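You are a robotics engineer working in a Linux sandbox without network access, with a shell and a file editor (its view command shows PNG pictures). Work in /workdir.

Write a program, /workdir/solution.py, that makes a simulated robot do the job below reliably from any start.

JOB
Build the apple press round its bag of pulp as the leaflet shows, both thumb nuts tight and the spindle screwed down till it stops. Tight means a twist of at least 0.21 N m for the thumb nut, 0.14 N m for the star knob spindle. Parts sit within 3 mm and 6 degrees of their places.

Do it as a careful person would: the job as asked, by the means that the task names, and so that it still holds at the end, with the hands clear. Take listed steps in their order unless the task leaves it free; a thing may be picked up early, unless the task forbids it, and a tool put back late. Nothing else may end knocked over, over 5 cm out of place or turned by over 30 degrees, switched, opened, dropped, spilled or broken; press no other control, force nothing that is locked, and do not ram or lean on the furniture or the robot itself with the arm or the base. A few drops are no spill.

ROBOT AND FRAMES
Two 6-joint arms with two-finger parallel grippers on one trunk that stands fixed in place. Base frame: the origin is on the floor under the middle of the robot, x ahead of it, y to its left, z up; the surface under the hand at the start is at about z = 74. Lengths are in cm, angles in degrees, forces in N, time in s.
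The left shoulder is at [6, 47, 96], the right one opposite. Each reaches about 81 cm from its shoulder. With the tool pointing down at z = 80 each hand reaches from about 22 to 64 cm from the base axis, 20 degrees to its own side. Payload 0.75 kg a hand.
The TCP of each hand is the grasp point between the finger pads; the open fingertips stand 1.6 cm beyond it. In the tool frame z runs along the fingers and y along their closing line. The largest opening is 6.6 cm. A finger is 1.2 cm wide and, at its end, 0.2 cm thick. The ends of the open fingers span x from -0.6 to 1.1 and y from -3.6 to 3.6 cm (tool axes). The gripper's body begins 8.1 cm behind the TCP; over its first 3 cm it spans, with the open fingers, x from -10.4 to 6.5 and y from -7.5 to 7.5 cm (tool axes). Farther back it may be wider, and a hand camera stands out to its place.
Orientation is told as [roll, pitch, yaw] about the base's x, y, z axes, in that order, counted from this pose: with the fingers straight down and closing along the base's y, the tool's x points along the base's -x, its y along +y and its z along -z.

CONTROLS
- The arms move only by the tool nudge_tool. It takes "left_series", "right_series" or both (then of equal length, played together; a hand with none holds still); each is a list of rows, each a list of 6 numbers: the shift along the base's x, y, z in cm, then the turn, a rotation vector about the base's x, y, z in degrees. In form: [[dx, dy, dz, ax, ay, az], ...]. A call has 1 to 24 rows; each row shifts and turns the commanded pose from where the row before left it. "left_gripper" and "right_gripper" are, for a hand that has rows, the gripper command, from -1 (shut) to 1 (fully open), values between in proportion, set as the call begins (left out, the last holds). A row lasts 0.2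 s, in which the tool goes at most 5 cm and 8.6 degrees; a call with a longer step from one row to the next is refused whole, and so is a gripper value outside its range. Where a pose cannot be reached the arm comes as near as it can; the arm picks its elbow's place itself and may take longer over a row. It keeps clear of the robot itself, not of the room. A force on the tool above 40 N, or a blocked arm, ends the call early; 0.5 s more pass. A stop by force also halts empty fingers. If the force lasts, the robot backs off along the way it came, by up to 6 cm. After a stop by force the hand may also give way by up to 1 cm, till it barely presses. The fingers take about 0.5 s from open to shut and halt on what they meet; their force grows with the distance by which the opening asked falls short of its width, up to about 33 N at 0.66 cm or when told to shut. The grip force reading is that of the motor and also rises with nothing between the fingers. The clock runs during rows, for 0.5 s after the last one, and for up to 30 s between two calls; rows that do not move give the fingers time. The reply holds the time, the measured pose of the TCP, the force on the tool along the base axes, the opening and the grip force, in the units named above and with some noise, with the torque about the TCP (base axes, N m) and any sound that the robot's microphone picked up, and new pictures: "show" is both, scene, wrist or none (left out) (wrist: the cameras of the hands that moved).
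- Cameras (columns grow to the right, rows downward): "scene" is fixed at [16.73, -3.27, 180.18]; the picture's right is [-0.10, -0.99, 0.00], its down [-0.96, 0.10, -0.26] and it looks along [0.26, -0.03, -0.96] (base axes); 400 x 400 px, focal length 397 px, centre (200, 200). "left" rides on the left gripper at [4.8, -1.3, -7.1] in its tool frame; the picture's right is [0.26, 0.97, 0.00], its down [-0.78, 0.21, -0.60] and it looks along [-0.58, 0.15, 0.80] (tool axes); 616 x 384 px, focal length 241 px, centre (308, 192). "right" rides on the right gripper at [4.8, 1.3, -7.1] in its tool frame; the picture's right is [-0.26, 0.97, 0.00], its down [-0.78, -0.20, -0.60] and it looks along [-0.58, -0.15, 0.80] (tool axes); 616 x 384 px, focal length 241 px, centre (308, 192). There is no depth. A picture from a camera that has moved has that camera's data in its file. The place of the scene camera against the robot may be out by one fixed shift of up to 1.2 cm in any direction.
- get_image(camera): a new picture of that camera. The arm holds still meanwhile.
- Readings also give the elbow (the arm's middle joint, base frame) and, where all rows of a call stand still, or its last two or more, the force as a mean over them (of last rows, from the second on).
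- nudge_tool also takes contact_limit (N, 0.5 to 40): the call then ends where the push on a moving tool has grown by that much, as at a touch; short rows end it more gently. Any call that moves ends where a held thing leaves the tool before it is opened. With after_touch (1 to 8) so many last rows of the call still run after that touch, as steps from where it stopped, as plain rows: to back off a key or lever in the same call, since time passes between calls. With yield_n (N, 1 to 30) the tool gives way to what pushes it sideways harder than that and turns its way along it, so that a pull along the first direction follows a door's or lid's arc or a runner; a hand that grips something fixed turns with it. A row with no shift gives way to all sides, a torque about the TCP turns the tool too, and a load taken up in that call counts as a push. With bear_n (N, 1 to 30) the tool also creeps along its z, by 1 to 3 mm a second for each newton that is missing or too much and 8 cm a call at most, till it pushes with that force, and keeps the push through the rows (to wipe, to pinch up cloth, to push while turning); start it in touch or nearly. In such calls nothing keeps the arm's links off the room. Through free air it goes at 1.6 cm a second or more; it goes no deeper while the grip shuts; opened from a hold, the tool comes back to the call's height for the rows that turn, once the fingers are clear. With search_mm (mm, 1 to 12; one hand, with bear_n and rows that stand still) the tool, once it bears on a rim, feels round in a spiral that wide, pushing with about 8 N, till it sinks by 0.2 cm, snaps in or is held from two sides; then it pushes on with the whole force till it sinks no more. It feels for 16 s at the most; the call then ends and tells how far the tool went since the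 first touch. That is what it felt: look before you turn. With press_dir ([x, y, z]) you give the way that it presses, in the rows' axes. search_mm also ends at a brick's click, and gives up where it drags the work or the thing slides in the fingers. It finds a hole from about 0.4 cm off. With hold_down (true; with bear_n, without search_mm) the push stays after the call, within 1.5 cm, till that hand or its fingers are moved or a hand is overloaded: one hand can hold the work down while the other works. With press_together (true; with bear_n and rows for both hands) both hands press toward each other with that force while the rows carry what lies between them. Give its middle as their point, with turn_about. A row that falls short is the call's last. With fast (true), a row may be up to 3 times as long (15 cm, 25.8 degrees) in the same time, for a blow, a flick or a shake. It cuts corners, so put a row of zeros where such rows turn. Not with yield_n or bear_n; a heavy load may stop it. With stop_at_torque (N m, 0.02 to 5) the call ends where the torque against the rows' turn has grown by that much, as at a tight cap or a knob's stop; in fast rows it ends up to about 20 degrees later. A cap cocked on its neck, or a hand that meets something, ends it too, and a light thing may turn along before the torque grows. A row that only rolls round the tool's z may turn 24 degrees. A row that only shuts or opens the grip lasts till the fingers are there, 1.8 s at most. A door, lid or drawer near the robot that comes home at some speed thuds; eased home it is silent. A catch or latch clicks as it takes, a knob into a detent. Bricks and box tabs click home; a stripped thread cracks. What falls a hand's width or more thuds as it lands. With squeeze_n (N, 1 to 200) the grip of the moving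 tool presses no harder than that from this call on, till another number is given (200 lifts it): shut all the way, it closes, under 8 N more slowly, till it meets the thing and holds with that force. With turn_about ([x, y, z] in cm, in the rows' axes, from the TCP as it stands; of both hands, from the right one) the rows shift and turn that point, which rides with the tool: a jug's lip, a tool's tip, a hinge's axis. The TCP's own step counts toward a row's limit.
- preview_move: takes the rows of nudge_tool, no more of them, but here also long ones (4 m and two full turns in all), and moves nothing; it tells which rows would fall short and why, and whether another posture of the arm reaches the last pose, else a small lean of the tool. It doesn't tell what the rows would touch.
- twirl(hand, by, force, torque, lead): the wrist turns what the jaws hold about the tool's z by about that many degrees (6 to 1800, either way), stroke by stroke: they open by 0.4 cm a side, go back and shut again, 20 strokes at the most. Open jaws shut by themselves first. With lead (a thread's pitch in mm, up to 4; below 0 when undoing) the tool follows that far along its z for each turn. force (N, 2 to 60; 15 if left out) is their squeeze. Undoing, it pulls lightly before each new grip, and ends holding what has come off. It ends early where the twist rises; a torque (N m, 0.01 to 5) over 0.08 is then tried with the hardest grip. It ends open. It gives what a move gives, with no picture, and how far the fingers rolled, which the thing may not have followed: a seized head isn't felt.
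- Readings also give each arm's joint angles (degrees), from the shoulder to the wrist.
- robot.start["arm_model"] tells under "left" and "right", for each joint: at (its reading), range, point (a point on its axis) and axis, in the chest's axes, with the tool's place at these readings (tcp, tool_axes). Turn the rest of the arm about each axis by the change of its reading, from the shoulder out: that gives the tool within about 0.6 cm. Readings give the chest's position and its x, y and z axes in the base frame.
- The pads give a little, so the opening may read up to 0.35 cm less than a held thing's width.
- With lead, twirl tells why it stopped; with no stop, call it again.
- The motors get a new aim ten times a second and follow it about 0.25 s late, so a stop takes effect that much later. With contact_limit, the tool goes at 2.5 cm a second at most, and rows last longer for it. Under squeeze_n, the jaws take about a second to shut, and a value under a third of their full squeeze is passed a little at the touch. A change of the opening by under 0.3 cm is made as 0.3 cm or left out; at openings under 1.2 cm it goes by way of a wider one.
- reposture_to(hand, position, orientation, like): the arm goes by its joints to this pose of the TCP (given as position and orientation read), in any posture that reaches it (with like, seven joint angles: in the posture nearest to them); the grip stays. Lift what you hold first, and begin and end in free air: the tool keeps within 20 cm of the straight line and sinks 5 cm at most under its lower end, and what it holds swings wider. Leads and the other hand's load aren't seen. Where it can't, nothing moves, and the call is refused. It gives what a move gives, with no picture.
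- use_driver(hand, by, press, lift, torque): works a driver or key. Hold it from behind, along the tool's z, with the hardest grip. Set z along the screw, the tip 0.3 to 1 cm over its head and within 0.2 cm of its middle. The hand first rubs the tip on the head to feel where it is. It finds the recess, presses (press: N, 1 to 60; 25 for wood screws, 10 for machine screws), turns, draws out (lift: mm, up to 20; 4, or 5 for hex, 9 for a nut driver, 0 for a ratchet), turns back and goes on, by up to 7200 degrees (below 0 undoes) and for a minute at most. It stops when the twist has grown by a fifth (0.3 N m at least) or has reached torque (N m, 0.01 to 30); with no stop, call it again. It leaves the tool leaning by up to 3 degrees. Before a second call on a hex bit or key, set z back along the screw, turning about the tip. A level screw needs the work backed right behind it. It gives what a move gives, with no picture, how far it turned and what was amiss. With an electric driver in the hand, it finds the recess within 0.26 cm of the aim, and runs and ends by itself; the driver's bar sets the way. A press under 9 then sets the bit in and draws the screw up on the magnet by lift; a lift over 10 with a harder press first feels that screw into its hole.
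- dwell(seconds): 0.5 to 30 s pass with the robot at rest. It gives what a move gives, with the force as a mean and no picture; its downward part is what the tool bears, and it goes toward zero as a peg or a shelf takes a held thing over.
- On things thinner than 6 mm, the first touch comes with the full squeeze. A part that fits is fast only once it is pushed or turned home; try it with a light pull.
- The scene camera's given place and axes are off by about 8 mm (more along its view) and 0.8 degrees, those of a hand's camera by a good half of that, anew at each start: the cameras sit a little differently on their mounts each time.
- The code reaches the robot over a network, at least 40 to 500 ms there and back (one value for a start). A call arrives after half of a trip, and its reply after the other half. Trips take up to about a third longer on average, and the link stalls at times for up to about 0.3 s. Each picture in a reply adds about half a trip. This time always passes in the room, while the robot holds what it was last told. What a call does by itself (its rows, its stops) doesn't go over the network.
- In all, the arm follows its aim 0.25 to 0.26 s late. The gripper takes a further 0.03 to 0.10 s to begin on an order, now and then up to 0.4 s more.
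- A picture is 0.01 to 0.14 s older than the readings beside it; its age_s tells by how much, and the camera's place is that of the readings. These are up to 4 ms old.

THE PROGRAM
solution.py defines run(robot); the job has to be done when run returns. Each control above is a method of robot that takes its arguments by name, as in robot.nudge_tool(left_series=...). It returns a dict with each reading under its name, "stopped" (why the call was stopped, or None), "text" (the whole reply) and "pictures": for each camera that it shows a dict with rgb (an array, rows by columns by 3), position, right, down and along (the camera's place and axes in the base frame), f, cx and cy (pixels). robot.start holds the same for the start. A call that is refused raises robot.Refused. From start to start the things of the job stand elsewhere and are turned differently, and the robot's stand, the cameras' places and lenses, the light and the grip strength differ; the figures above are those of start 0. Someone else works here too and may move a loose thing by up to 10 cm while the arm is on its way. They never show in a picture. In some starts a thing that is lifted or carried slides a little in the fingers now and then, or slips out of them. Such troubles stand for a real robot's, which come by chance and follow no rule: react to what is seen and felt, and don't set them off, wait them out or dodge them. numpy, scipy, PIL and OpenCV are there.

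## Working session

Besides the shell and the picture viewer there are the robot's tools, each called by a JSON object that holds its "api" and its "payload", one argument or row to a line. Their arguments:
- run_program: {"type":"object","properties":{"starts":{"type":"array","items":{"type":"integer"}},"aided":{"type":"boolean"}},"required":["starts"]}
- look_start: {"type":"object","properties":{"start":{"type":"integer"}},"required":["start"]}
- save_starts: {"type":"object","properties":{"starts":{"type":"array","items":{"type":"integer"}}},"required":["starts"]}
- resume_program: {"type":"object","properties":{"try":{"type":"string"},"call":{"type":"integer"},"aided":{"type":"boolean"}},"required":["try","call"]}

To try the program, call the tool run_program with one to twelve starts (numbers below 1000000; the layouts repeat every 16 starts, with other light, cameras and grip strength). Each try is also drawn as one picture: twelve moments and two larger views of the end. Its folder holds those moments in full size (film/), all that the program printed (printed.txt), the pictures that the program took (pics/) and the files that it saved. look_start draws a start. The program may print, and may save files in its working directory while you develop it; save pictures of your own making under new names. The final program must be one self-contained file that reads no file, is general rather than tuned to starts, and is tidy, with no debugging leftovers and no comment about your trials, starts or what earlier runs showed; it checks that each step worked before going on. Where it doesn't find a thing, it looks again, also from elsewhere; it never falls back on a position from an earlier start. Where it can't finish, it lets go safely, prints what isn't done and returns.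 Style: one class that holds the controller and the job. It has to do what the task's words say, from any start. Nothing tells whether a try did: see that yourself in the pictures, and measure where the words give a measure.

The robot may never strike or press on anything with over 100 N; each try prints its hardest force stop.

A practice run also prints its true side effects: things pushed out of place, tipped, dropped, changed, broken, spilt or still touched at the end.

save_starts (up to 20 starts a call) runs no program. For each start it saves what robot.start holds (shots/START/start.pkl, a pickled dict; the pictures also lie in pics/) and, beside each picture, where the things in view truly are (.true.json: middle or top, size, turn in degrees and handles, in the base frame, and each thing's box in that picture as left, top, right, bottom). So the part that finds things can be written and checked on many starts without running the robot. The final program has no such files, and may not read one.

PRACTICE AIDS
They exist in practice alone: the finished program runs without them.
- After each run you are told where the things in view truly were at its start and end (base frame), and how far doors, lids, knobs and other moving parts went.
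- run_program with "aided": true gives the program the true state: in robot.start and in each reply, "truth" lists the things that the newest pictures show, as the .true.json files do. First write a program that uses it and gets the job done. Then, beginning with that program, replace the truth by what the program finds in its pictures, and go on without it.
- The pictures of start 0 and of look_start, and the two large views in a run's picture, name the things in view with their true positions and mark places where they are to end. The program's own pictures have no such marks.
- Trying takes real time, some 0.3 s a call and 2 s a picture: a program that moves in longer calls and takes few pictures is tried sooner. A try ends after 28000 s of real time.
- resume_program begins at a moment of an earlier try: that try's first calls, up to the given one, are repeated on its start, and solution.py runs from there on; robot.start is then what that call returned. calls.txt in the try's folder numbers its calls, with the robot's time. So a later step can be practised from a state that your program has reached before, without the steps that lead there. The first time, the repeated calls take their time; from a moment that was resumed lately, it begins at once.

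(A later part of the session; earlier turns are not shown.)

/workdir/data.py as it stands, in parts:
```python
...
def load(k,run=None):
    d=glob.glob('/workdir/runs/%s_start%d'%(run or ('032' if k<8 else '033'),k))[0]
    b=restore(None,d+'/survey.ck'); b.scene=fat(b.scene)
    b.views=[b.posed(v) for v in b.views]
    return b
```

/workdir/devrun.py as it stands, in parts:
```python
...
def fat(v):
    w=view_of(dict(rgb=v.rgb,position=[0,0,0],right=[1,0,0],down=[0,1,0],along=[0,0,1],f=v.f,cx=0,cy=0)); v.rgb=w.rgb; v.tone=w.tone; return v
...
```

```bash
cd /workdir; cat src/a_geom.py; cat src/d_kit.py
```

```text
"""Builds the apple press round its bag of pulp.

The hand cameras first calibrate both arms on the press and its parts board, then find the parts by
their colours and edges. Each part is fetched, measured in the fingers, seated under the eye of the
other hand and checked where it rests. The nuts and the spindle are turned till the twist is there.

Lengths are in cm and angles in degrees. Poses are 4 x 4 matrices in the press frame: its origin
is on the table top under the middle of the press, z is up and the spout points along -x.
A step that goes wrong raises RuntimeError and is tried anew; LookupError ends the job.
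"""
from itertools import islice, product
from types import SimpleNamespace as Rec

import cv2
import numpy as np
from scipy.spatial.distance import cdist
from scipy.spatial.transform import Rotation

X, Y, Z = 0, 1, 2
EYE = np.eye(4)
inv, norm, solve = np.linalg.inv, np.linalg.norm, np.linalg.solve


# ---------------------------------------------------------------- rigid motions

def spin(axis, degrees):
    """The turn about an axis. Like most helpers here, it also takes whole arrays."""
    angle, i, j = np.radians(degrees), (axis + 1) % 3, (axis + 2) % 3
    pose = np.zeros(np.shape(angle) + (4, 4)) + EYE
    pose[..., i, i] = pose[..., j, j] = np.cos(angle)
    pose[..., j, i], pose[..., i, j] = np.sin(angle), -np.sin(angle)
    return pose


def shift(x=0.0, y=0.0, z=0.0):
    pose = np.zeros(np.broadcast(x, y, z).shape + (4, 4)) + EYE
    pose[..., 0, 3], pose[..., 1, 3], pose[..., 2, 3] = x, y, z
    return pose


def motion(six):
    """The pose with this shift and rotation vector."""
    six = np.array(six, float)
    pose = shift(six[..., 0], six[..., 1], six[..., 2])
    pose[..., :3, :3] = Rotation.from_rotvec(six[..., 3:], degrees=True).as_matrix()
    return pose


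def six_of(pose):
    """The shift and the rotation vector of a pose."""
    turn = Rotation.from_matrix(pose[..., :3, :3]).as_rotvec(degrees=True)
    return np.concatenate([pose[..., :3, 3], turn], -1)


def step_between(start, end):
    """Shift and rotation vector from one pose to another, along the outer axes."""
    turn = six_of(end @ inv(start))[..., 3:]
    return np.concatenate([end[..., :3, 3] - start[..., :3, 3], turn], -1)


def stepped(pose, six):
    """The pose shifted, and turned about its own origin, along the outer axes."""
    out = motion(six) @ pose
    out[..., :3, 3] = pose[..., :3, 3] + np.asarray(six)[..., :3]
    return out


def moved(pose, points):
    return points @ pose[..., :3, :3].swapaxes(-1, -2) + pose[..., None, :3, 3]


def grid(*axes):
    """All combinations of these values, one in each row."""
    return np.stack(np.meshgrid(*axes, indexing="ij"), -1).reshape(-1, len(axes)).astype(float)


def span(half, step):
    """Evenly spaced values from -half to half, zero among them."""
    count = int(round(half / step))
    return np.arange(-count, count + 1) * step


def unit(vectors):
    return vectors / (norm(vectors, axis=-1, keepdims=True) + 1e-12)


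def angle_between(a, b):
    return np.degrees(np.arccos(np.clip((unit(a) * unit(b)).sum(-1), -1, 1)))


def pointing(heading, tilt):
    """Tool orientation: the fingers lean from straight down toward `heading`, camera below."""
    return spin(Z, heading) @ spin(Y, 180.0 - np.asarray(tilt))


# ---------------------------------------------------------------- solids
# A shape is a list of solids. The same solids give the edges that the cameras look for, hide
# what lies behind them and keep the arms clear.

def along(a, b, step):
    """Points on the line from a to b, and its direction at each."""
    a, b = np.array(a, float), np.array(b, float)
    count = max(1, int(norm(b - a) / step))
    part = (np.arange(count)[:, None] + 0.5) / count
    return np.hstack([a + (b - a) * part, np.tile(unit(b - a), (count, 1))])


def ring(radius, z, step):
    """Points on a circle about z, and its direction at each."""
    count = max(10, int(2 * np.pi * radius / step))
    angle = 2 * np.pi * (np.arange(count) + 0.5) / count
    cos, sin = np.cos(angle), np.sin(angle)
    return np.c_[radius * cos, radius * sin, z + 0 * cos, -sin, cos, 0 * cos]


def moved_edges(pose, edges):
    return np.hstack([moved(pose, edges[:, :3]), edges[:, 3:] @ pose[:3, :3].T])


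def wires(lines, step=0.5):
    """Edges without a body."""
    edges = np.vstack([along(a, b, step) for a, b in lines])
    return Rec(kind="wires", pose=EYE, edges=edges)


def rim(radius, z, y=0.0, step=0.4):
    """A round edge without a body."""
    return Rec(kind="wires", pose=shift(y=y), edges=ring(radius, z, step))


def slab(z0, low, z1, high=None, step=0.5):
    """A box or wedge with the sections (x0, x1, y0, y1) at z0 and z1. Step 0: no edges."""
    low = np.array(low, float)
    high = low if high is None else np.array(high, float)
    corners = np.array([[s[i], s[j], z] for s, z in ((low, z0), (high, z1))
                        for i, j in ((0, 2), (1, 2), (1, 3), (0, 3))])
    planes = np.zeros((6, 4))
    for k, lean in enumerate((high - low) / (z1 - z0)):
        planes[k, [k // 2, 2, 3]] = np.array([1, -lean, lean * z0 - low[k]]) / np.hypot(1, lean)
    planes[4:, 2:] = [[1, -z0], [1, -z1]]
    planes[::2] *= -1
    pairs = [pair for k in range(4) for pair in
             ((k, (k + 1) % 4), (k + 4, (k + 1) % 4 + 4), (k, k + 4))] if step else []
    edges = [along(corners[a], corners[b], step) for a, b in pairs]
    middle = corners.mean(0)
    return Rec(kind="slab", pose=EYE, planes=planes, corners=corners, middle=middle, step=step,
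               size=norm(corners - middle, axis=1).max(),
               edges=np.vstack(edges + [np.zeros((0, 6))]))


def box(dx, dy, z0, z1, x=0.0, y=0.0, step=0.5):
    return slab(z0, (x - dx / 2, x + dx / 2, y - dy / 2, y + dy / 2), z1, step=step)


def drum(radius, z0, z1, bore=0.0, top=None, ends=(0, 1), step=0.4):
    """A cylinder, tube or cone about z; `ends` tells which of its rims show as edges."""
    radii = (radius, radius if top is None else top)
    rims = [ring(r, (z0, z1)[end], step) for end in ends if step for r in (radii[end], bore) if r]
    corners = grid(*[(-max(radii), max(radii))] * 2, (z0, z1))
    return Rec(kind="drum", pose=EYE, radii=radii, bore=bore, z0=z0, z1=z1, corners=corners,
               middle=corners.mean(0), size=np.hypot(max(radii), (z1 - z0) / 2), step=step,
               smooth=False, edges=np.vstack(rims + [np.zeros((0, 6))]))


def lathe(profile, step=0.5):
    """A smooth body of revolution from (radius, z) pairs; only its contour shows as an edge."""
    shape = [drum(r0, z0, z1, top=r1, ends=(0,), step=step)
             for (r0, z0), (r1, z1) in zip(profile, profile[1:])]
    for solid in shape:
        solid.smooth = True
    return shape


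def placed(shape, pose):
    return [Rec(**{**vars(solid), "pose": pose @ solid.pose}) for solid in shape]


def skin(shape, step):
    """Points all over the surface of a shape."""
    def spread(length):
        return np.linspace(0, 1, int(np.ceil(length / step)) + 1)

    out = []
    for solid in shape:
        if solid.kind == "slab":
            c = solid.corners
            u, v, w = grid(*[spread(max(norm(c[k] - c[0]), norm(c[6] - c[m])))
                             for k, m in ((1, 7), (3, 5), (4, 2))]).T[..., None]
            outer = ((u % 1 == 0) | (v % 1 == 0) | (w % 1 == 0))[:, 0]
            low, high = [a + (b - a) * u + (d - a) * v for a, b, _, d in (c[:4], c[4:])]
            out.append(moved(solid.pose, (low + (high - low) * w)[outer]))
        elif solid.kind == "drum":
            for part in spread(solid.z1 - solid.z0):
                outer = np.interp(part, (0, 1), solid.radii)
                inner = solid.bore if part % 1 == 0 else outer
                for radius in inner + (outer - inner) * spread(outer - inner):
                    points = ring(radius, solid.z0 + part * (solid.z1 - solid.z0), step)[:, :3]
                    out.append(moved(solid.pose, points))
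    return np.vstack(out)


def distance(shape, points, cap):
    """How far each point is from the shape (negative inside), up to `cap`."""
    out = np.full(len(points), float(cap))
    low, high = points.min(0) - cap, points.max(0) + cap
    columns = points.T.copy()
    for solid in shape:
        if solid.kind == "wires":
            continue
        corners = moved(solid.pose, solid.corners)
        first, last = corners.min(0), corners.max(0)
        if (first > high).any() or (last < low).any():
            continue
        near = np.flatnonzero((columns[Z] < last[Z] + cap) & (abs(
            columns[Y] - (first[Y] + last[Y]) / 2) < (last[Y] - first[Y]) / 2 + cap))
        near = near[(columns[X, near] > first[X] - cap) & (columns[X, near] < last[X] + cap)]
        if not len(near):
            continue
        local = (points[near] - solid.pose[:3, 3]) @ solid.pose[:3, :3]
        if solid.kind == "slab":
            over = solid.planes[:, :3] @ local.T + solid.planes[:, 3:]
            over = np.maximum(over[::2], over[1::2])
        else:
            radial, z = np.hypot(local[:, 0], local[:, 1]), local[:, 2]
            side = radial - np.interp(z, (solid.z0, solid.z1), solid.radii)
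            side = np.maximum(side, solid.bore - radial) if solid.bore else side
            over = np.array([side, np.maximum(solid.z0 - z, z - solid.z1)])
        gap = norm(np.maximum(over, 0), axis=0) + np.minimum(over.max(0), 0)
        out[near] = np.minimum(out[near], gap)
    return out


def hidden(shape, eye, points, shrink=0.04):
    """Which points the shape hides from the eye."""
    out = np.zeros(len(points), bool)
    solids = [solid for solid in shape if solid.kind != "wires"]
    if not solids or not len(points):
        return out
    rays = points - eye
    middles = np.array([s.pose[:3, :3] @ s.middle + s.pose[:3, 3] for s in solids]) - eye
    sizes = np.array([s.size for s in solids])[:, None]
    ahead = middles @ unit(rays).T
    close = ((middles ** 2).sum(1)[:, None] - ahead ** 2 < sizes ** 2) & (
        ahead - sizes < norm(rays, axis=1))
    for k in np.flatnonzero(close.any(1)):
        solid, which = solids[k], np.flatnonzero(close[k] & ~out)
        start = (eye - solid.pose[:3, 3]) @ solid.pose[:3, :3]
        out[which] = crosses(solid, start, rays[which] @ solid.pose[:3, :3], shrink)
    return out


def crosses(solid, start, rays, shrink):
    """Whether the stretches from `start` to `start + rays` pass through the solid."""
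    with np.errstate(all="ignore"):
        if solid.kind == "slab":
            rate = solid.planes[:, :3] @ rays.T
            at = -(solid.planes[:, :3] @ start + solid.planes[:, 3] + shrink)[:, None] / rate
            enter, leave = np.where(rate < 0, at, 0).max(0), np.where(rate >= 0, at, 1).min(0)
            return enter < leave.clip(None, 1)

        def within(radius):
            a, b = (rays[:, :2] ** 2).sum(1), rays[:, :2] @ start[:2]
            root = np.sqrt(b * b - a * (start[:2] @ start[:2] - radius ** 2))
            return (-b - root) / a, (-b + root) / a

        caps = (np.array([[solid.z0 + shrink], [solid.z1 - shrink]]) - start[2]) / rays[:, 2]
        enter, leave = within(min(solid.radii) - shrink)
        enter = np.maximum(enter, caps.min(0)).clip(0, None)
        leave = np.minimum(leave, caps.max(0)).clip(None, 1)
        if not solid.bore:
            return enter < leave
        first, last = within(solid.bore + shrink)
        return (enter < leave) & ~((first < enter) & (leave < last))


def outline(shape, eye):
    """Points and directions of all edges of a shape, with the flanks of round solids."""
    out, faced = [], None
    for solid in shape:
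        edges = [solid.edges]
        if solid.kind == "drum" and solid.step:
            x, y, z = (eye - solid.pose[:3, 3]) @ solid.pose[:3, :3]
            (r0, r1), z0, z1 = solid.radii, solid.z0, solid.z1
            level = r0 + (r1 - r0) * (z - z0) / (z1 - z0)
            if solid.smooth:
                facing = solid.edges[:, :2] @ (x, y) / r0
                below = np.full(len(facing), z < z0) if faced is None else facing > faced
                edges, faced = [solid.edges[below != (facing > level)]], level
            cos = level / (np.hypot(x, y) + 1e-9)
            for side in (-1, 1) if abs(cos) < 1 else ():
                angle = np.arctan2(y, x) + side * np.arccos(cos)
                u, v = np.cos(angle), np.sin(angle)
                edges.append(along((r0 * u, r0 * v, z0), (r1 * u, r1 * v, z1), solid.step))
        out.append(moved_edges(solid.pose, np.vstack(edges)))
    return np.vstack(out)


# ---------------------------------------------------------------- the kit

TABLE_HEIGHT = 74.0
TABLE = (-22.0, 60.0, -80.0, 75.0)
BOARD, BOARD_TOP = (-18.0, 14.0, -39.0, 39.0), 0.85
WOOD = np.array([0.09, 0.32, 0.31])  # the table's tint against the board's
POST_Y, POST_SHOULDER, ROD_TOP = 9.8, 11.68, 18.5
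SOCKETS = [spin(Z, 90 + 36 * k) @ shift(5.3) for k in range(10)]
SOCKET_RIM, SOCKET_FLOOR = 4.7, 3.5
SOCKET_ORDER = (7, 8, 6, 9, 5, 0, 4, 1, 3, 2)  # from the far side to the near one
TRAY_SPOTS = grid((0, -3, 3), (0, -3, 3), [SOCKET_FLOOR])
HOLDERS = [shift(x, y) for x in (8.5, 0, -8.5) for y in (34, 28.2, 22.4, 16.6) if x >= 0 or y > 25]
HOLDER_RIM = 2.27
CUP = shift(1.52, -34.55)  # the spindle's holder on the board
CLEARINGS = [(-14, 5), (-14, -5), (-13, 14), (-11, -15), (-4, 19), (-10, -23), (2, -19),
             (-13.5, 26), (-10, -32)]  # spots on the board to change a hold at, where free
LEAFLET = [(0, -21, 0.3), (0, 21, 0.3), (14.2, 21, 26.4), (14.2, -21, 26.4)]
ANY_TURN = spin(Z, np.arange(0, 360, 10.0))
HALF_TURNS = ANY_TURN[::18]
STANDING, UPSIDE_DOWN = (0, [0], 0), (180, [0], 0)


def holds(width, yaws, tilts, heights, depth, price=0.0, frame=EYE):
    """Ways to hold a part: the fingertips reach `depth` beyond a point this high in `frame`."""
    yaw, tilt, height = grid(yaws, tilts, heights).T
    poses = frame @ shift(z=height) @ pointing(yaw, tilt) @ shift(-TIP[X], 0, depth - TIP[Z])
    return [Rec(pose=pose, width=width, price=price + min(abs(lean) / 45, 2) ** 2)
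            for pose, lean in zip(poses, tilt)]


def new_kind(name, shape, turns, ways, lies, spot, tint, usual, sides=(), weight=0.1):
    """A sort of part.

    `turns` leave it looking the same. `lies` are the tilts, headings and heights that it may rest
    at. `spot` is the height and the radii of the patch that shows its `tint`: its colour against
    the board's, and the spread of that. `usual` is the share of its edges that pictures show.
    `sides` are the headings at which it may be laid on its side. `weight` is about how far it
    pulls the hand down.
    """
    points, (level, inner, outer) = skin(shape, 0.45), spot

    def resting(tilt, headings, height):
        pose = spin(Y, tilt) @ shift(z=-level)
        return spin(Z, list(headings)) @ shift(z=height - moved(pose, points)[:, Z].min()) @ pose

    body = points[abs(points[:, Z] - level) < outer + 0.6]
    body = body[norm(body[:, :2], axis=1) >= inner]
    return Rec(name=name, shape=shape, skin=points, turns=turns, holds=ways, weight=weight,
               rests=np.vstack([resting(*lie) for lie in lies]), sides=resting(90, sides, 0),
               middle=shift(z=points[:, Z].max() / 2), core=shift(z=level), radii=(inner, outer),
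               body=body[::len(body) // 200 + 1] * (0.9, 0.9, 1), tint=np.array(tint), usual=usual)


def either_way_up(turns, length):
    return np.vstack([turns, shift(z=length) @ spin(X, 180) @ turns])


STAVE = new_kind(
    "stave", [box(0.98, 2.37, 0, 8.5, step=0.3)], either_way_up(HALF_TURNS, 8.5),
    ways=holds(0.98, [90], span(60, 6), [7.5], 0.7)
    + holds(2.37, [0], span(78, 6), [7.5], 0.6, 0.3)
    + holds(2.37, [0], span(60, 6), [7.95], 0.4, 0.8)
    + holds(2.56, [-22.5, 22.5], span(54, 6), [7.5], 0.5, 1.5)
    + holds(2.56, [-22.5, 22.5], span(54, 6), [7.95], 0.4, 2.0)
    + holds(2.37, [0], (-110, -90, -70, -50, 50, 70, 90, 110), [4.25, 6.0], 0.3, 2.0)
    + holds(0.98, [90], (-110, -90, -75, 75, 90, 110), [6.5], 0.6, 2.0),
    lies=[(0, range(0, 180, 15), 0), (90, range(0, 180, 6), 0), (81, range(0, 360, 6), 0)],
    sides=(0, 90),
    spot=(4.25, 0, 2.5), tint=[(0.4, 0.3, 0.28), (0.35, 0.06, 0.08)], usual=0.8)
HOOP = new_kind(
    "hoop", [drum(6.43, 1.4, 1.8, bore=4.66, ends=[1]), rim(6.48, 0),
             drum(6.48, 0, 1.7, bore=6.1, step=0)], ANY_TURN,
    ways=holds(1.82, [0], span(36, 6), [1.2], 0.6, frame=shift(y=5.57))
    + holds(1.82, [0], span(36, 6), [1.2], 0.6, frame=shift(y=-5.57)),
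    lies=[STANDING], weight=0.4,
    spot=(0.9, 4.8, 6.4), tint=[(0.3, 0.03, 0.0), (0.6, 0.05, 0.05)], usual=0.7)
BAG = new_kind(
    "bag", lathe([(3.7, 0), (4.2, 0.7), (4.2, 4.9), (3.3, 5.6), (1.0, 6.0)])
    + [drum(0.95, 6.0, 8.05, top=1.285, ends=[1])], ANY_TURN,
    ways=holds(2.35, [0], span(96, 6), [7.2], 0.6),
    lies=[STANDING, (11, range(0, 360, 90), 0), (90, range(0, 360, 20), 0)],
    sides=(0, 90, 180, 270), weight=0.8,
    spot=(3.0, 0, 3.8), tint=[(0.25, 0.15, 0.3), (0.35, 0.05, 0.08)], usual=0.63)
PLATE = new_kind(
    "plate", [drum(4.28, 0, 1.48), drum(1.99, 1.48, 3.87, ends=[1])], ANY_TURN,
    ways=holds(4.0, [0], span(42, 6), [3.1], 0.7),
    lies=[STANDING], weight=0.35,
    spot=(1.0, 2.5, 4.0), tint=[(0.4, 0.26, 0.28), (0.3, 0.05, 0.07)], usual=0.73)
SLEEVE = new_kind(
    "sleeve", [drum(0.87, 0, 3.59, bore=0.42, step=0.25)], either_way_up(ANY_TURN, 3.59),
    ways=holds(1.76, [0], span(108, 6), [2.3], 0.45)
    + holds(3.59, [0], span(24, 12), [0], 0.45, 2.0, frame=shift(z=1.8) @ spin(X, 90)),
    lies=[STANDING, (90, range(0, 180, 12), 0)], sides=(0, 90),
    spot=(1.8, 0, 0.7), tint=[(-0.85, 0.05, 0.0), (0.35, 0.08, 0.08)], usual=0.8)
BEAM = new_kind(
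    "beam", [box(3.18, 22.58, 0, 1.58), rim(0.43, 1.58, -POST_Y, 0.25), rim(0.62, 1.58, 0, 0.25),
             rim(0.43, 1.58, POST_Y, 0.25)], HALF_TURNS,
    ways=holds(3.2, [90], span(42, 6), [0.9], 0.55),
    lies=[(0, range(0, 180, 3), 0), (0, span(30, 3), 1.25)], weight=1.5,
    spot=(0.8, 0, 11), tint=[(-0.05, 0.76, 0.05), (0.4, 0.2, 0.1)], usual=0.82)
NUT = new_kind(
    "nut", [drum(1.455, 0.62, 1.7, bore=0.37, step=0.25),
            drum(0.79, 0, 0.62, ends=[0], step=0.25)], ANY_TURN,
    ways=holds(2.9, [0], span(180, 6), [1.15], 0.5),
    lies=[STANDING, UPSIDE_DOWN] + [(tilt, range(0, 360, 20), 0) for tilt in (25, 50, 70, 90)],
    sides=(0, 90, 180, 270),
    spot=(1.1, 0, 1.1), tint=[(-0.25, 0.27, 0.9), (0.6, 0.15, 0.3)], usual=0.78)
SPINDLE = new_kind(
    "spindle", [drum(0.45, 0, 5.02, ends=[0], step=0.25), drum(1.06, 5.02, 5.92, ends=[0]),
                drum(2.2, 5.92, 7.38)], ANY_TURN,
    ways=holds(4.9, [0], span(108, 6), [6.65], 0.6)
    + holds(0.9, [0], (-150, -135, -120, -105, -90, 90, 105, 120, 135, 150), [3.6], 0.5),
    lies=[STANDING, UPSIDE_DOWN] + [(tilt, range(0, 360, 8), 0) for tilt in (90, 75)],
    sides=(0, 90, 180, 270), weight=0.3,
    spot=(6.5, 0, 1.4), tint=[(-0.55, 0.05, 0.0), (0.4, 0.09, 0.09)], usual=0.62)
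ORDER = [STAVE] * 10 + [HOOP, BAG, PLATE, SLEEVE, SLEEVE, BEAM, NUT, NUT, SPINDLE]
STAVE_TOP = shift(z=8.5)

# The height of the part's foot when it is down, the angle between its flats, and the squeeze (N)
# and the twist (N m) that it is tightened with.
NUT_THREAD = Rec(seat=16.87, pitch=0.125, flats=45, squeeze=200, twist=0.3)
SPINDLE_THREAD = Rec(seat=13.2, pitch=0.4, flats=60, squeeze=15, twist=0.22)


def on_board(points):
    return ((points[..., :2] > BOARD[::2]) & (points[..., :2] < BOARD[1::2])).all(-1)


def new_part(kind, pose=None):
    """A part. `sure`: its pose is beyond doubt. `haunts`: where else to seek it first."""
    return Rec(kind=kind, pose=pose, sure=False, haunts=[], looks=0)


def place(pose, entry=0.0, drops=(0.0,), within=0.45, loose=False, thread=None):
    """Where a part rests, how high above that it meets its seat, and from where it may be let go.

    A `loose` seat doesn't centre the part.
    """
    return Rec(pose=pose, entry=entry, rise=entry + 1.0, drops=np.array(drops), within=within,
               loose=loose, thread=thread)


def socket_place(k):
    return place(SOCKETS[k] @ shift(z=SOCKET_FLOOR), SOCKET_RIM - SOCKET_FLOOR, (0, 0.4, 0.7), 0.22)


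def holder_place(holder):
    return place(holder @ shift(z=BOARD_TOP), HOLDER_RIM - BOARD_TOP)


def sits(part, where, picky=False):
    """Whether a part is in this place; if `picky`, also near the middle of a loose seat."""
    turn = six_of(inv(where.pose @ part.kind.turns) @ part.pose)[:, 3:] * (1, 1, 0.4)
    miss = ((part.pose - where.pose) @ part.kind.middle)[:3, 3]
    if where.thread:
        miss[Z] -= np.clip(miss[Z], where.thread.seat - where.pose[Z, 3], 0)
    if picky and where.loose and norm(miss[:2]) > 0.15:
        return False
    return norm(miss) < where.within and norm(turn, axis=1).min() < 5.5


def fixtures():
    """The table, the parts board with its holders, the base of the press and two zones to shun."""
    x0, x1, y0, y1 = BOARD
    corners = [(x0, y0, BOARD_TOP), (x1, y0, BOARD_TOP), (x1, y1, BOARD_TOP), (x0, y1, BOARD_TOP)]
    shape = [slab(-4, TABLE, 0, step=0), slab(-1, BOARD, BOARD_TOP, step=0),
             wires(zip(corners, corners[1:] + corners[:1]), 1.5),
             box(14.4, 23.5, 0, 2.0, step=0), box(4, 2.2, 3.0, 4.4, x=-8, step=0),
             drum(7.47, 1.5, 3.3, step=0), drum(7.47, 3.3, 4.37, bore=7.15, step=0),
             rim(7.47, 4.37, step=0.7)]
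    for side in (-1, 1):
        shape.append(wires([((-5.2, 11.77 * side, 2.0), (5.2, 11.77 * side, 2.0)),
                            ((7.2 * side, -9.7, 2.0), (7.2 * side, 9.7, 2.0))], 0.8))
        post = [drum(1.3, 2.0, 4.0, top=0.9, step=0), drum(0.885, 4.0, POST_SHOULDER, ends=[1]),
                drum(0.378, POST_SHOULDER, ROD_TOP - 0.1, ends=[])]
        shape += placed(post, shift(y=POST_Y * side))
    for socket in SOCKETS:
        shape += placed([box(1.6, 3.0, 3.0, SOCKET_RIM, step=0)], socket)
    for holder in HOLDERS:
        shape += placed([box(1.72, 3.17, BOARD_TOP, HOLDER_RIM, step=0.8)], holder)
    shape += placed([drum(1.6, BOARD_TOP, 3.85, bore=0.7, ends=[1])], CUP)
    shape += [box(0.56, 0.56, BOARD_TOP, 2.1, -8.8, y, step=0) for y in (16.7, 22.5)]
    shape += [box(5.6, 1.4, BOARD_TOP, 2.1, 10.5, y, step=0) for y in (-19.5, -32.5)]
    far_corners = [box(26, 28, 0, 10, 32, 57, step=0), box(24, 28, 0, 7, 34, -59, step=0)]
    return shape + far_corners
```

```bash
cd /workdir; export OMP_NUM_THREADS=1 OPENBLAS_NUM_THREADS=1; cat runs/064_start127/log.txt | head -20; cat > t64.py <<'E'
from devrun import *
import cv2
vs=[fat(v) for v in pickle.load(open('runs/064_start127/views.pkl','rb'))]
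ims=[cv2.resize(v.rgb,(462,288)) for v in vs[:12]]
m=np.vstack([np.hstack(ims[k:k+3]) for k in range(0,12,3)])
cv2.imwrite('v/m.png',m[...,::-1])
E
python t64.py; cat src/e_ctl.py | sed -n 1,140p
```

```text
tool [ -3.29 -12.38  25.92] [ 0.5   0.87 -0.  ]
CHECKPOINT lost 640 cpu 1 clock 1297.3
  fix left 0.8 248 [-0.01 -0.    0.01  0.02  0.03  0.04] 
  fix right 0.69 195 [-0.02  0.    0.01  0.01  0.05  0.02] 
  fix right 0.71 232 [-0.01 -0.    0.01  0.05 -0.01  0.08] 
  fix right 0.72 120 [ 0.02 -0.02  0.03  0.01 -0.04 -0.02] 
  fix right 0.65 98 [ 0.01 -0.03  0.01  0.01 -0.03 -0.03] 
  fix right 0.76 295 [ 0.01  0.01  0.04 -0.04  0.04  0.02] 
  fix right 0.71 150 [ 0.03 -0.05 -0.    0.02  0.01 -0.02] 
  fix left 0.78 159 [-0.01  0.01  0.05 -0.04  0.06  0.01] 
  fix left 0.76 228 [ 0.   -0.04  0.01 -0.01  0.04 -0.03] 
  fix right 0.78 163 [-0.03  0.02 -0.03  0.05  0.01 -0.  ] 
  fix right 0.61 158 [-0.01 -0.01  0.03  0.02 -0.05  0.01] 
  fix right 0.77 195 [-0.02  0.02 -0.01 -0.03 -0.01  0.05] 
  fix left 0.76 234 [-0.01  0.01 -0.02  0.08  0.02  0.02] 
  fix right 0.75 117 [ 0.01 -0.02  0.01 -0.02 -0.04 -0.  ] 
  fix right 0.76 145 [ 0.01  0.   -0.02  0.06  0.02 -0.03] 
  fix left 0.75 233 [-0.02  0.03 -0.02  0.01  0.03  0.02] 
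Traceback (most recent call last):
  File "/workdir/devrun.py", line 58, in run

# ---------------------------------------------------------------- controller and job

FINGER_SKIN = skin(FINGER[:1], 0.45), skin(FINGER[1:], 1.0)
HAND_CORNERS = np.vstack([solid.corners for solid in FINGER[:1] + PALM + camera_body("left")])
BACK_OFF = 3.5  # how far behind a hold the approach begins
SPARE, WIDE_SPARE, LET_GO = 1.1, 1.4, 0.6  # opening beyond the part: to take, screw, release
EMPTY = 0.4  # fingers that shut further than this hold nothing
LIGHT_SQUEEZE, FULL_SQUEEZE = 10, 200
ARM_GAP, CARRY_HEIGHT, HALT_PRICE = 2.5, 25, 2.0
DETOURS = (0, 4), (0, 8), (3, 7), (0, 13), (5, 12), (10, 4), (10, 16), (18, 12), (16, 24), (30, 0)
MISS_WEIGHTS = np.array([1, 1, 0.3, 0.07, 0.07, 0.07])
RELUCTANCE = np.array([0.08, 0.12, 0.09, 0.03, 0.03, 0.02])  # of each joint, in fine moves
SIGHT = unit(np.array([-0.27, 0.0, 1.0]))  # a hand camera's line of sight between the fingers
SURVEY = [(0, -4, 0, 20), (0, 0, 45, 35), (-2, 0, -45, 5), (-12, 0, 10, -5), (6, 8, -10, 40),
          (-12, 18, 0, -10), (8, 20, -30, 10), (14, 30, 0, 25), (2, 32, 40, -10),
          (-14, 38, 0, -10), (4, 45, -20, 5), (0, 12, 70, 45)]  # x, y, heading and tilt
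CALIBRATION_DOUBT = np.array([1.5, 1.5, 1.5, 4, 4, 4] + [3] * 3 + [2] * 3 + [0.15] * 3 + [0.3] * 3)
FINE_DOUBT, BOLD_DOUBT, WIDE_DOUBT = np.repeat([(0.08, 0.12), (0.3, 0.6), (1.5, 3)], 3, axis=1)
FIX_NOISE = np.diag(np.square([0.02] * 3 + [0.04] * 3))
NO_SHIFT, STILL = np.zeros((1, 3)), [[0.0] * 6]
CELL, CELL_GRID, PROBE = 0.4, (116, 290), 1.0  # a map of the table, at PROBE over it
CELLS = grid(-21.6 + CELL * np.arange(CELL_GRID[0]), -58 + CELL * np.arange(CELL_GRID[1]), [PROBE])
CELLS[:, Z] += BOARD_TOP * on_board(CELLS)


class PressBuilder:
    """Steers both arms, keeps track of the parts and builds the press."""

    def __init__(self, robot):
        self.robot = robot
        self.troubles = (RuntimeError, ValueError, robot.Refused)
        self.chance = np.random.default_rng(0)
        self.base = EYE
        self.fixed = fixtures()
        self.parts = [new_part(STAVE, holder_place(holder).pose) for holder in HOLDERS]
        self.arms = {hand: Rec(
            aim=None, trim=np.zeros(6), calibration=np.zeros(18), fixes=[],
            mount=camera_mount(hand), held=None, grip=None, gauge=0.0,
            palm=skin(PALM + camera_body(hand), 1.1)) for hand in SIDE}
        self.note_reply(robot.start)
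        for arm in self.arms.values():
            arm.aim = arm.joints + sag(arm.joints)

    # -- readings and the arms' model

    def note_reply(self, reply):
        for hand, arm in self.arms.items():
            pose = shift(*reply[f"{hand}_position"])
            turn = Rotation.from_euler("xyz", reply[f"{hand}_orientation"], degrees=True)
            pose[:3, :3] = turn.as_matrix()
            arm.joints = unchain(hand, inv(shoulder(hand)) @ pose @ spin(Y, 180))
            arm.width = reply[f"{hand}_grip_width"]
            arm.force = np.array(reply[f"{hand}_contact_force"])  #dbg
            arm.torque = np.array(reply[f"{hand}_ft_torque"])  #dbg
        return reply

    def call(self, control, **arguments):
        return self.note_reply(getattr(self.robot, control)(**arguments))

    def nudge(self, hand, rows, **options):
        return self.call("nudge_tool", **{f"{hand}_series": rows}, **options)

    def ends(self, hand, calibration=None):
        """The calibrated shoulder pose, joint offsets and tool offset."""
        c = self.arms[hand].calibration if calibration is None else calibration
        return self.base @ shoulder(hand) @ motion(c[6:12]), c[:6], motion(c[12:])

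    def tool(self, hand, joints=None, calibration=None):
        """Where the tool truly is at these joint readings (by default, the newest)."""
        root, offsets, flange = self.ends(hand, calibration)
        joints = self.arms[hand].joints if joints is None else joints
        return root @ chain(hand, joints + offsets)[1] @ flange

    def joints_for(self, hand, tool):
        """The joint readings at which the tool truly has this pose."""
        root, offsets, flange = self.ends(hand)
        return unchain(hand, inv(root) @ tool @ inv(flange)) - offsets

    def spine(self, hand, joints):
        """The elbow, the wrist and the back of the gripper."""
        root, offsets, _ = self.ends(hand)
        elbow, tool = [root @ pose for pose in chain(hand, joints + offsets)]
        return np.concatenate([elbow[..., None, :3, 3],
                               moved(tool, np.array([[0, 0, -20.0], [0, 0, -17.0]]))], -2)

    def body(self, hand, joints=None, width=None):
        """The arm and its gripper as a shape."""
        arm = self.arms[hand]
        joints = arm.joints if joints is None else joints
        elbow, wrist, back = self.spine(hand, joints)
        gripper = mirrored(FINGER, arm.width if width is None else width) + PALM + camera_body(hand)
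        return placed(gripper, self.tool(hand, joints)) + link(elbow, wrist) + link(wrist, back)

    # -- what stands where

    def hand_with(self, part):
        return next((hand for hand, arm in self.arms.items() if arm.held is part), None)

    def pose_of(self, part):
        hand = self.hand_with(part)
        return self.tool(hand) @ self.arms[hand].grip if hand else part.pose

    def things(self, leave_out=None):
        """Table and board, then the other fixtures, then every part whose place is known."""
        shape = list(self.fixed)
        for part in self.parts:
            if part.pose is not None and part is not leave_out:
                shape += placed(part.kind.shape, self.pose_of(part))
        return shape

    def clearance(self, hand, joints, obstacles, width=None, load=None, cap=2.0):
        """The least gap from the arm, and the points `load` that it carries, to the obstacles."""
        arm, joints = self.arms[hand], np.reshape(joints, (-1, 6))
        sets = [(arm.palm, 0.6)] + ([] if load is None else [(load, 0.0)])
        for points, pad in zip(FINGER_SKIN, (0.0, 0.4)):
            one = points + (0, (arm.width if width is None else width) / 2, 0)
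            sets.append((np.vstack([one, one * (1, -1, 1)]), pad))
        local = np.vstack([points for points, _ in sets])
        pads = np.concatenate([np.full(len(points), pad) for points, pad in sets])
        gaps = distance(obstacles, moved(self.tool(hand, joints), local).reshape(-1, 3), cap + 0.6)
        elbow, wrist, back = np.moveaxis(self.spine(hand, joints), 1, 0)
        axis = np.stack([back] + [wrist + (elbow - wrist) * k / 12 for k in range(13)], 1)
        links = distance(obstacles, axis.reshape(-1, 3), cap + LINK_RADIUS) - LINK_RADIUS
        return np.minimum((gaps.reshape(len(joints), -1) - pads).min(1),
                          links.reshape(len(joints), -1).min(1))

    def load_of(self, hand):
        """Points all over the held part, in the tool frame."""
        arm = self.arms[hand]
        return None if arm.held is None else moved(arm.grip, arm.held.kind.skin)

    # -- moving

    def send(self, hand, aims, twist=None):
        """Runs the arm through these joint commands. Tells whether the twist limit ended that."""
        arm, rows = self.arms[hand], []
        poses = chain(hand, np.vstack([arm.aim, aims]))[1]
        before = arm.joints  #dbg
        for row in step_between(poses[:-1], poses[1:]):
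```

View /workdir/v/m.png

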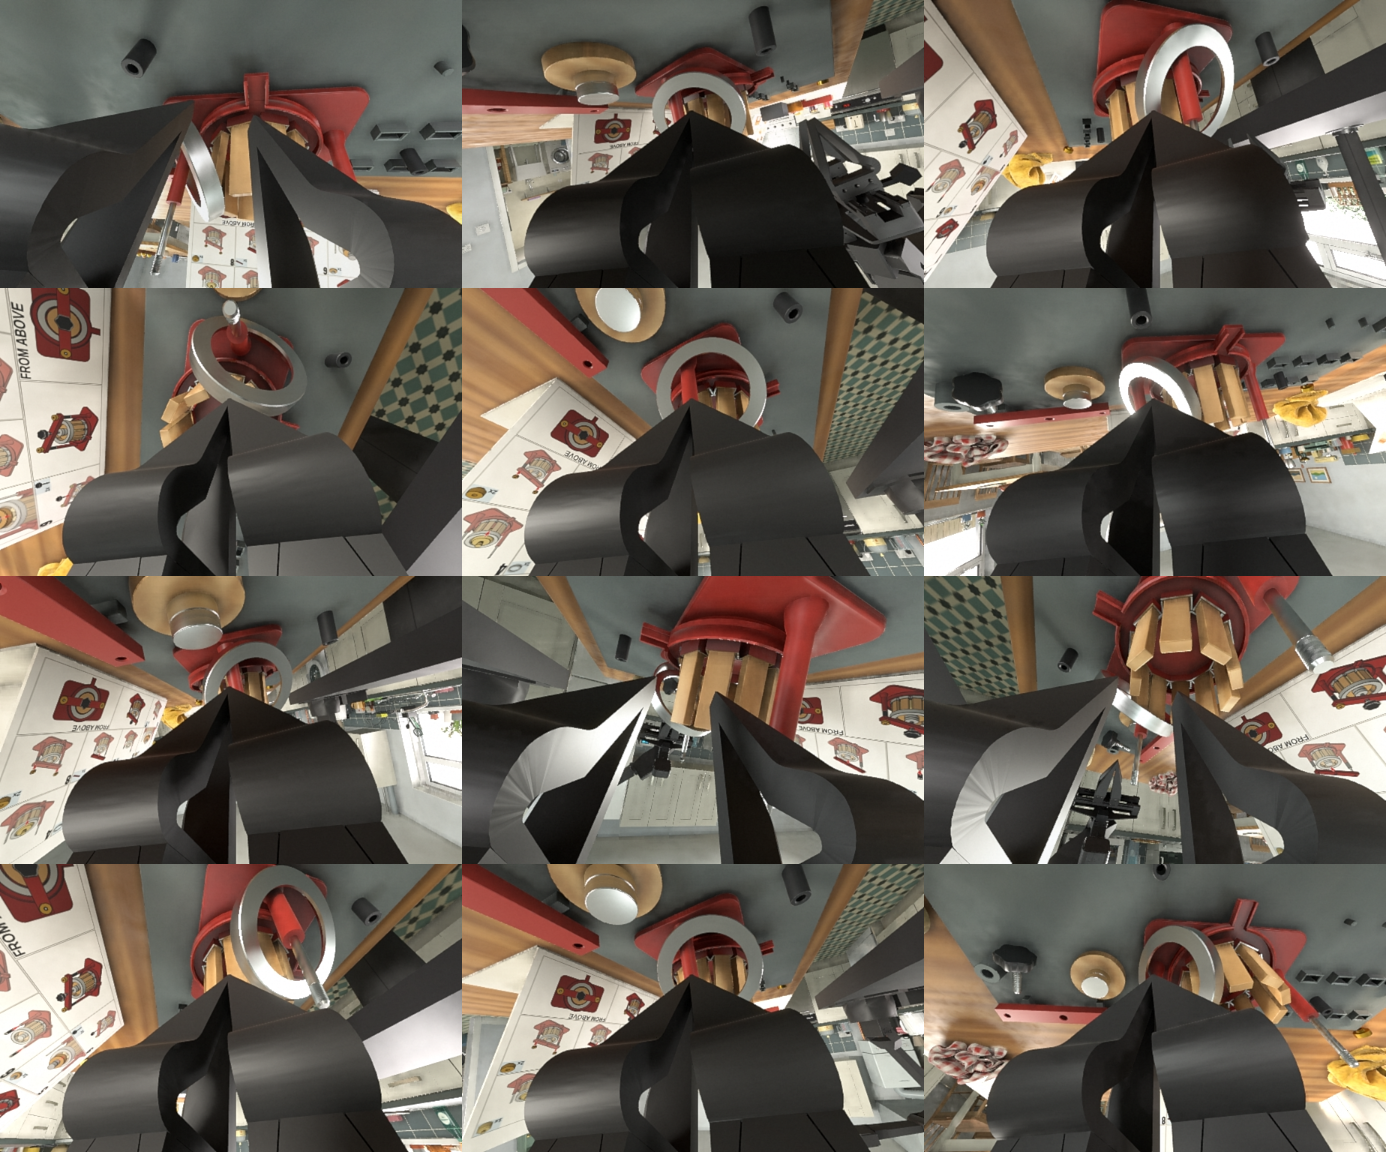

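```bash
cd /workdir; export OMP_NUM_THREADS=1 OPENBLAS_NUM_THREADS=1; sed -n 140,330p src/e_ctl.py
```

```text
        for row in step_between(poses[:-1], poses[1:]):
            count = int(max(norm(row[:3]) / 4.5, norm(row[3:]) / 8)) + 1
            rows += [(row / count).tolist()] * count
        options = {"stop_at_torque": twist} if twist else {}
        for first in range(0, len(rows), 24):
            reply = self.nudge(hand, rows[first:first + 24], **options)
            if reply["stopped"] or any("out of reach" in key for key in reply):
                arm.aim, cause = arm.joints + sag(arm.joints) + arm.trim, str(reply["stopped"])
                if twist and ("torque" in cause or "left the tool" in cause):
                    return "torque" in cause
                raise RuntimeError(f"the {hand} arm stopped short: {cause}")
        rec("send", hand, arm.aim, np.array(aims), before, arm.joints, arm.trim, reply["clock"], arm.held is not None, arm.force)  #dbg
        arm.aim = np.array(aims[-1])
        return False

    def command_for(self, hand, joints):
        """The joint command at which the arm, with what it holds, comes to these readings."""
        held = self.arms[hand].held
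        heights = chain(hand, joints[..., None, :] + np.eye(7, 6, -1))[1][..., Z, 3]
        levers = heights[..., 1:] - heights[..., :1]
        return joints + sag(joints) + (0 if held is None else held.kind.weight) * GIVE * levers

    def follow(self, hand, path, twist=None):
        """Runs the arm on from path[0] through these readings, making up for sag and friction."""
        arm, way = self.arms[hand], np.diff(path, axis=0)
        if slack(path[-1]) < -6 or np.isnan(path).any():
            raise RuntimeError(f"the {hand} arm doesn't reach")
        idle = abs(way).max(0) < 0.12 * abs(way).max()
        push = np.clip(np.where(idle, (path[-1] - arm.joints) / 0.1, way / 0.02), -1, 1)
        return self.send(hand, self.command_for(hand, path[1:]) + arm.trim + FRICTION * push, twist)

    def sync(self, hand):
        """Sets the commanded pose to a known one. The hand has to be in free air."""
        arm = self.arms[hand]
        aim = self.command_for(hand, np.clip(arm.joints, JOINT_LOW, JOINT_HIGH))
        pose = shoulder(hand) @ chain(hand, aim)[1] @ spin(Y, 180)
        angles = Rotation.from_matrix(pose[:3, :3]).as_euler("xyz", degrees=True)
        try:
            self.call("reposture_to", hand=hand, position=pose[:3, 3].tolist(),
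                      orientation=angles.tolist(), like=np.insert(aim, 2, 0).tolist())
        except self.robot.Refused:
            return
        arm.aim, arm.trim = aim, np.zeros(6)

    def route(self, hand, goal, margin=1.2):
        """Way points to these joint readings that keep clear of everything, or None."""
        arm = self.arms[hand]
        things, other, load = self.things(arm.held), self.body(OTHER[hand]), self.load_of(hand)

        def gaps(joints):
            to_things = self.clearance(hand, joints, things, load=load, cap=margin)
            to_other = self.clearance(hand, joints, other, load=load, cap=margin + ARM_GAP)
            return np.array([to_things, to_other - ARM_GAP])

        ends = np.array([arm.joints, goal])
        tools, at_ends = self.tool(hand, ends), gaps(ends).clip(None, margin) - 0.15

        def clear(start, end):
            path = sweep(start, end, 1.5)
            away = cdist(self.tool(hand, path)[:, :3, 3], tools[:, :3, 3])
            need = np.minimum((at_ends[:, None] + 0.15 * away).min(2), margin - 0.1)
            return all((gaps(path[k::3]) >= need[:, k::3]).all() for k in range(min(3, len(path))))

        if at_ends[1, 1] < 0:
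            return None
        way = list(ends) if clear(*ends) else self.detour(hand, ends, clear)
        if way is None:
            return None
        return (way if arm.held is None else self.lowered(hand, way, clear))[1:]

    def detour(self, hand, ends, clear):
        """A free way between two postures, or None. It grows from both ends, upward and back."""
        ways, chance = [[[end]] for end in ends], np.random.default_rng(0)
        for turn in range(2 * len(DETOURS) + 200):
            own, far = ways[turn % 2], ways[1 - turn % 2]
            usual = turn < 2 * len(DETOURS)
            way = own[0 if usual else chance.integers(len(own))]
            tool = self.tool(hand, way[-1])
            back = unit((self.ends(hand)[0] - tool)[:3, 3] * (1, 1, 0))
            draw, rise = DETOURS[turn // 2] if usual else chance.uniform(0, 2.5 * len(way), 2)
            step = back * draw + (0, 0, rise) + (not usual) * chance.normal(0, (4, 4, 0))
            joints = self.joints_for(hand, shift(*step) @ tool) if draw < 30 else REST
            if slack(joints) > -3 and clear(way[-1], joints):
                own.append(way + [joints])
                for end in far if usual else far[-3:]:
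                    if clear(joints, end[-1]):
                        return (own[-1] + end[::-1])[::-1 if turn % 2 else 1]
        return None

    def lowered(self, hand, way, clear):
        """The way with its high points drawn in, so that a part is carried low over the table."""
        for share in 0.5, 0.5, 0.25, 0.25:
            for k in range(1, len(way) - 1):
                before, after = way[k - 1], way[k + 1]
                for toward in (before + after) / 2, before, after:
                    trial = way[k] + share * (toward - way[k])
                    was, now = self.tool(hand, np.array([way[k], trial]))[:, Z, 3]
                    lower = was > max(now, CARRY_HEIGHT)
                    if lower and clear(before, trial) and clear(trial, after):
                        way[k] = trial
        return way

    def make_way(self, hand, goal):
        """Way points to these joint readings, or None. The other arm gives way if it has to."""
        other = OTHER[hand]
        for margin in 1.8, 1.2, 0.6, 0.25:
            stops = self.route(hand, goal, margin)
            if stops is None and norm(self.arms[other].joints - REST) > 5:
                self.run_through(other, self.route(other, REST, margin) or [])
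                stops = self.route(hand, goal, margin)
            if stops is not None:
                log("margin", margin) if margin < 1 else None  #dbg
                return stops
        return None

    def travel(self, hand, goal):
        """Takes the arm through free air to these joint readings."""
        stops = self.make_way(hand, goal) if slack(goal) > -6 else None
        if stops is None:
            raise RuntimeError(f"there is no free way for the {hand} arm")
        self.run_through(hand, stops)
        self.sync(hand)

    def go_to(self, hand, tool):
        """Takes the arm through free air to this tool pose."""
        self.travel(hand, self.joints_for(hand, tool))

    def run_through(self, hand, stops):
        """Runs the arm from way point to way point, easing in and out."""
        arm = self.arms[hand]
        for stop in stops:
            count = len(sweep(arm.joints, stop, 4.0 if arm.held is None else 2.5)) + 2
            eased = (1 - np.cos(np.linspace(0, np.pi, count + 1)))[:, None] / 2
            self.follow(hand, arm.joints + (stop - arm.joints) * eased)

    def set_opening(self, hand, width, **options):
        command = np.interp(width, (0, 1.01, 2.11, 3.31, 4.99, OPEN), (-1, -0.7, -0.35, 0, 0.5, 1))
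        self.nudge(hand, STILL, **{f"{hand}_gripper": float(command)}, **options)

    # -- looking

    def snap(self, hand):
        """A picture from a hand's camera, posed by the readings that come with it."""
        view = view_of(self.nudge(hand, STILL, show="wrist")["pictures"][hand])
        arm, other = self.arms[hand], self.arms[OTHER[hand]]
        view.hand, view.joints, view.width = hand, arm.joints, arm.width
        view.other = other.joints, other.width
        return self.posed(view)

    def posed(self, view, change=EYE):
        """Sets a view's camera, and the robot's parts before it, by the arm's calibration."""
        tool = inv(change) @ self.tool(view.hand, view.joints)
        view.pose = tool @ self.arms[view.hand].mount
        fingers = placed(mirrored(FINGER, view.width), tool)
        view.robot = fingers + self.body(OTHER[view.hand], *view.other)
        return view

    def fix(self, view, doubt, start=EYE, reaches=(2, 1.5, 1, 1)):
        """Places a camera by the edges of the fixtures."""
        others = placed(self.things()[len(self.fixed):], start)
        fit = align(placed(self.fixed, start), view.pose, [view], others, doubt, reaches)
        fit.change = fit.change @ start
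        return fit

    def learn(self, view, fit):
        """Keeps a camera fix for the arm's calibration."""
        firm = fit.firmness + 1e-3 * np.eye(6)
        rest = solve(firm, fit.six / np.square(fit.doubt)).clip(-0.5, 0.5)
        camera = inv(fit.change) @ view.pose @ inv(motion(rest))
        weight = np.linalg.cholesky(inv(inv(firm) + FIX_NOISE)).T
        self.arms[view.hand].fixes.append((view.joints, camera, weight))

    def calibrate(self, hand, rounds):
        """Fits joint offsets and the poses of shoulder and tool to the camera fixes."""
        arm = self.arms[hand]
        joints, cameras, weights = [np.array(column) for column in zip(*arm.fixes)]

        def misses(calibration):
            six = six_of(inv(cameras) @ self.tool(hand, joints, calibration) @ arm.mount)
            return (weights @ six[..., None])[..., 0]

        for _ in range(rounds):
            miss = misses(arm.calibration)
            trust = 1 / np.sqrt(1 + (miss ** 2).mean(1, keepdims=True) / 4)
            rates = np.array([((misses(arm.calibration + 0.01 * way) - miss) * trust).ravel() / 0.01
                              for way in np.eye(18)])
            prior = 1 / CALIBRATION_DOUBT ** 2
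            pull = rates @ (miss * trust).ravel() + prior * arm.calibration
            arm.calibration = arm.calibration - solve(rates @ rates.T + np.diag(prior), pull)

    def close_fix(self, view):
```

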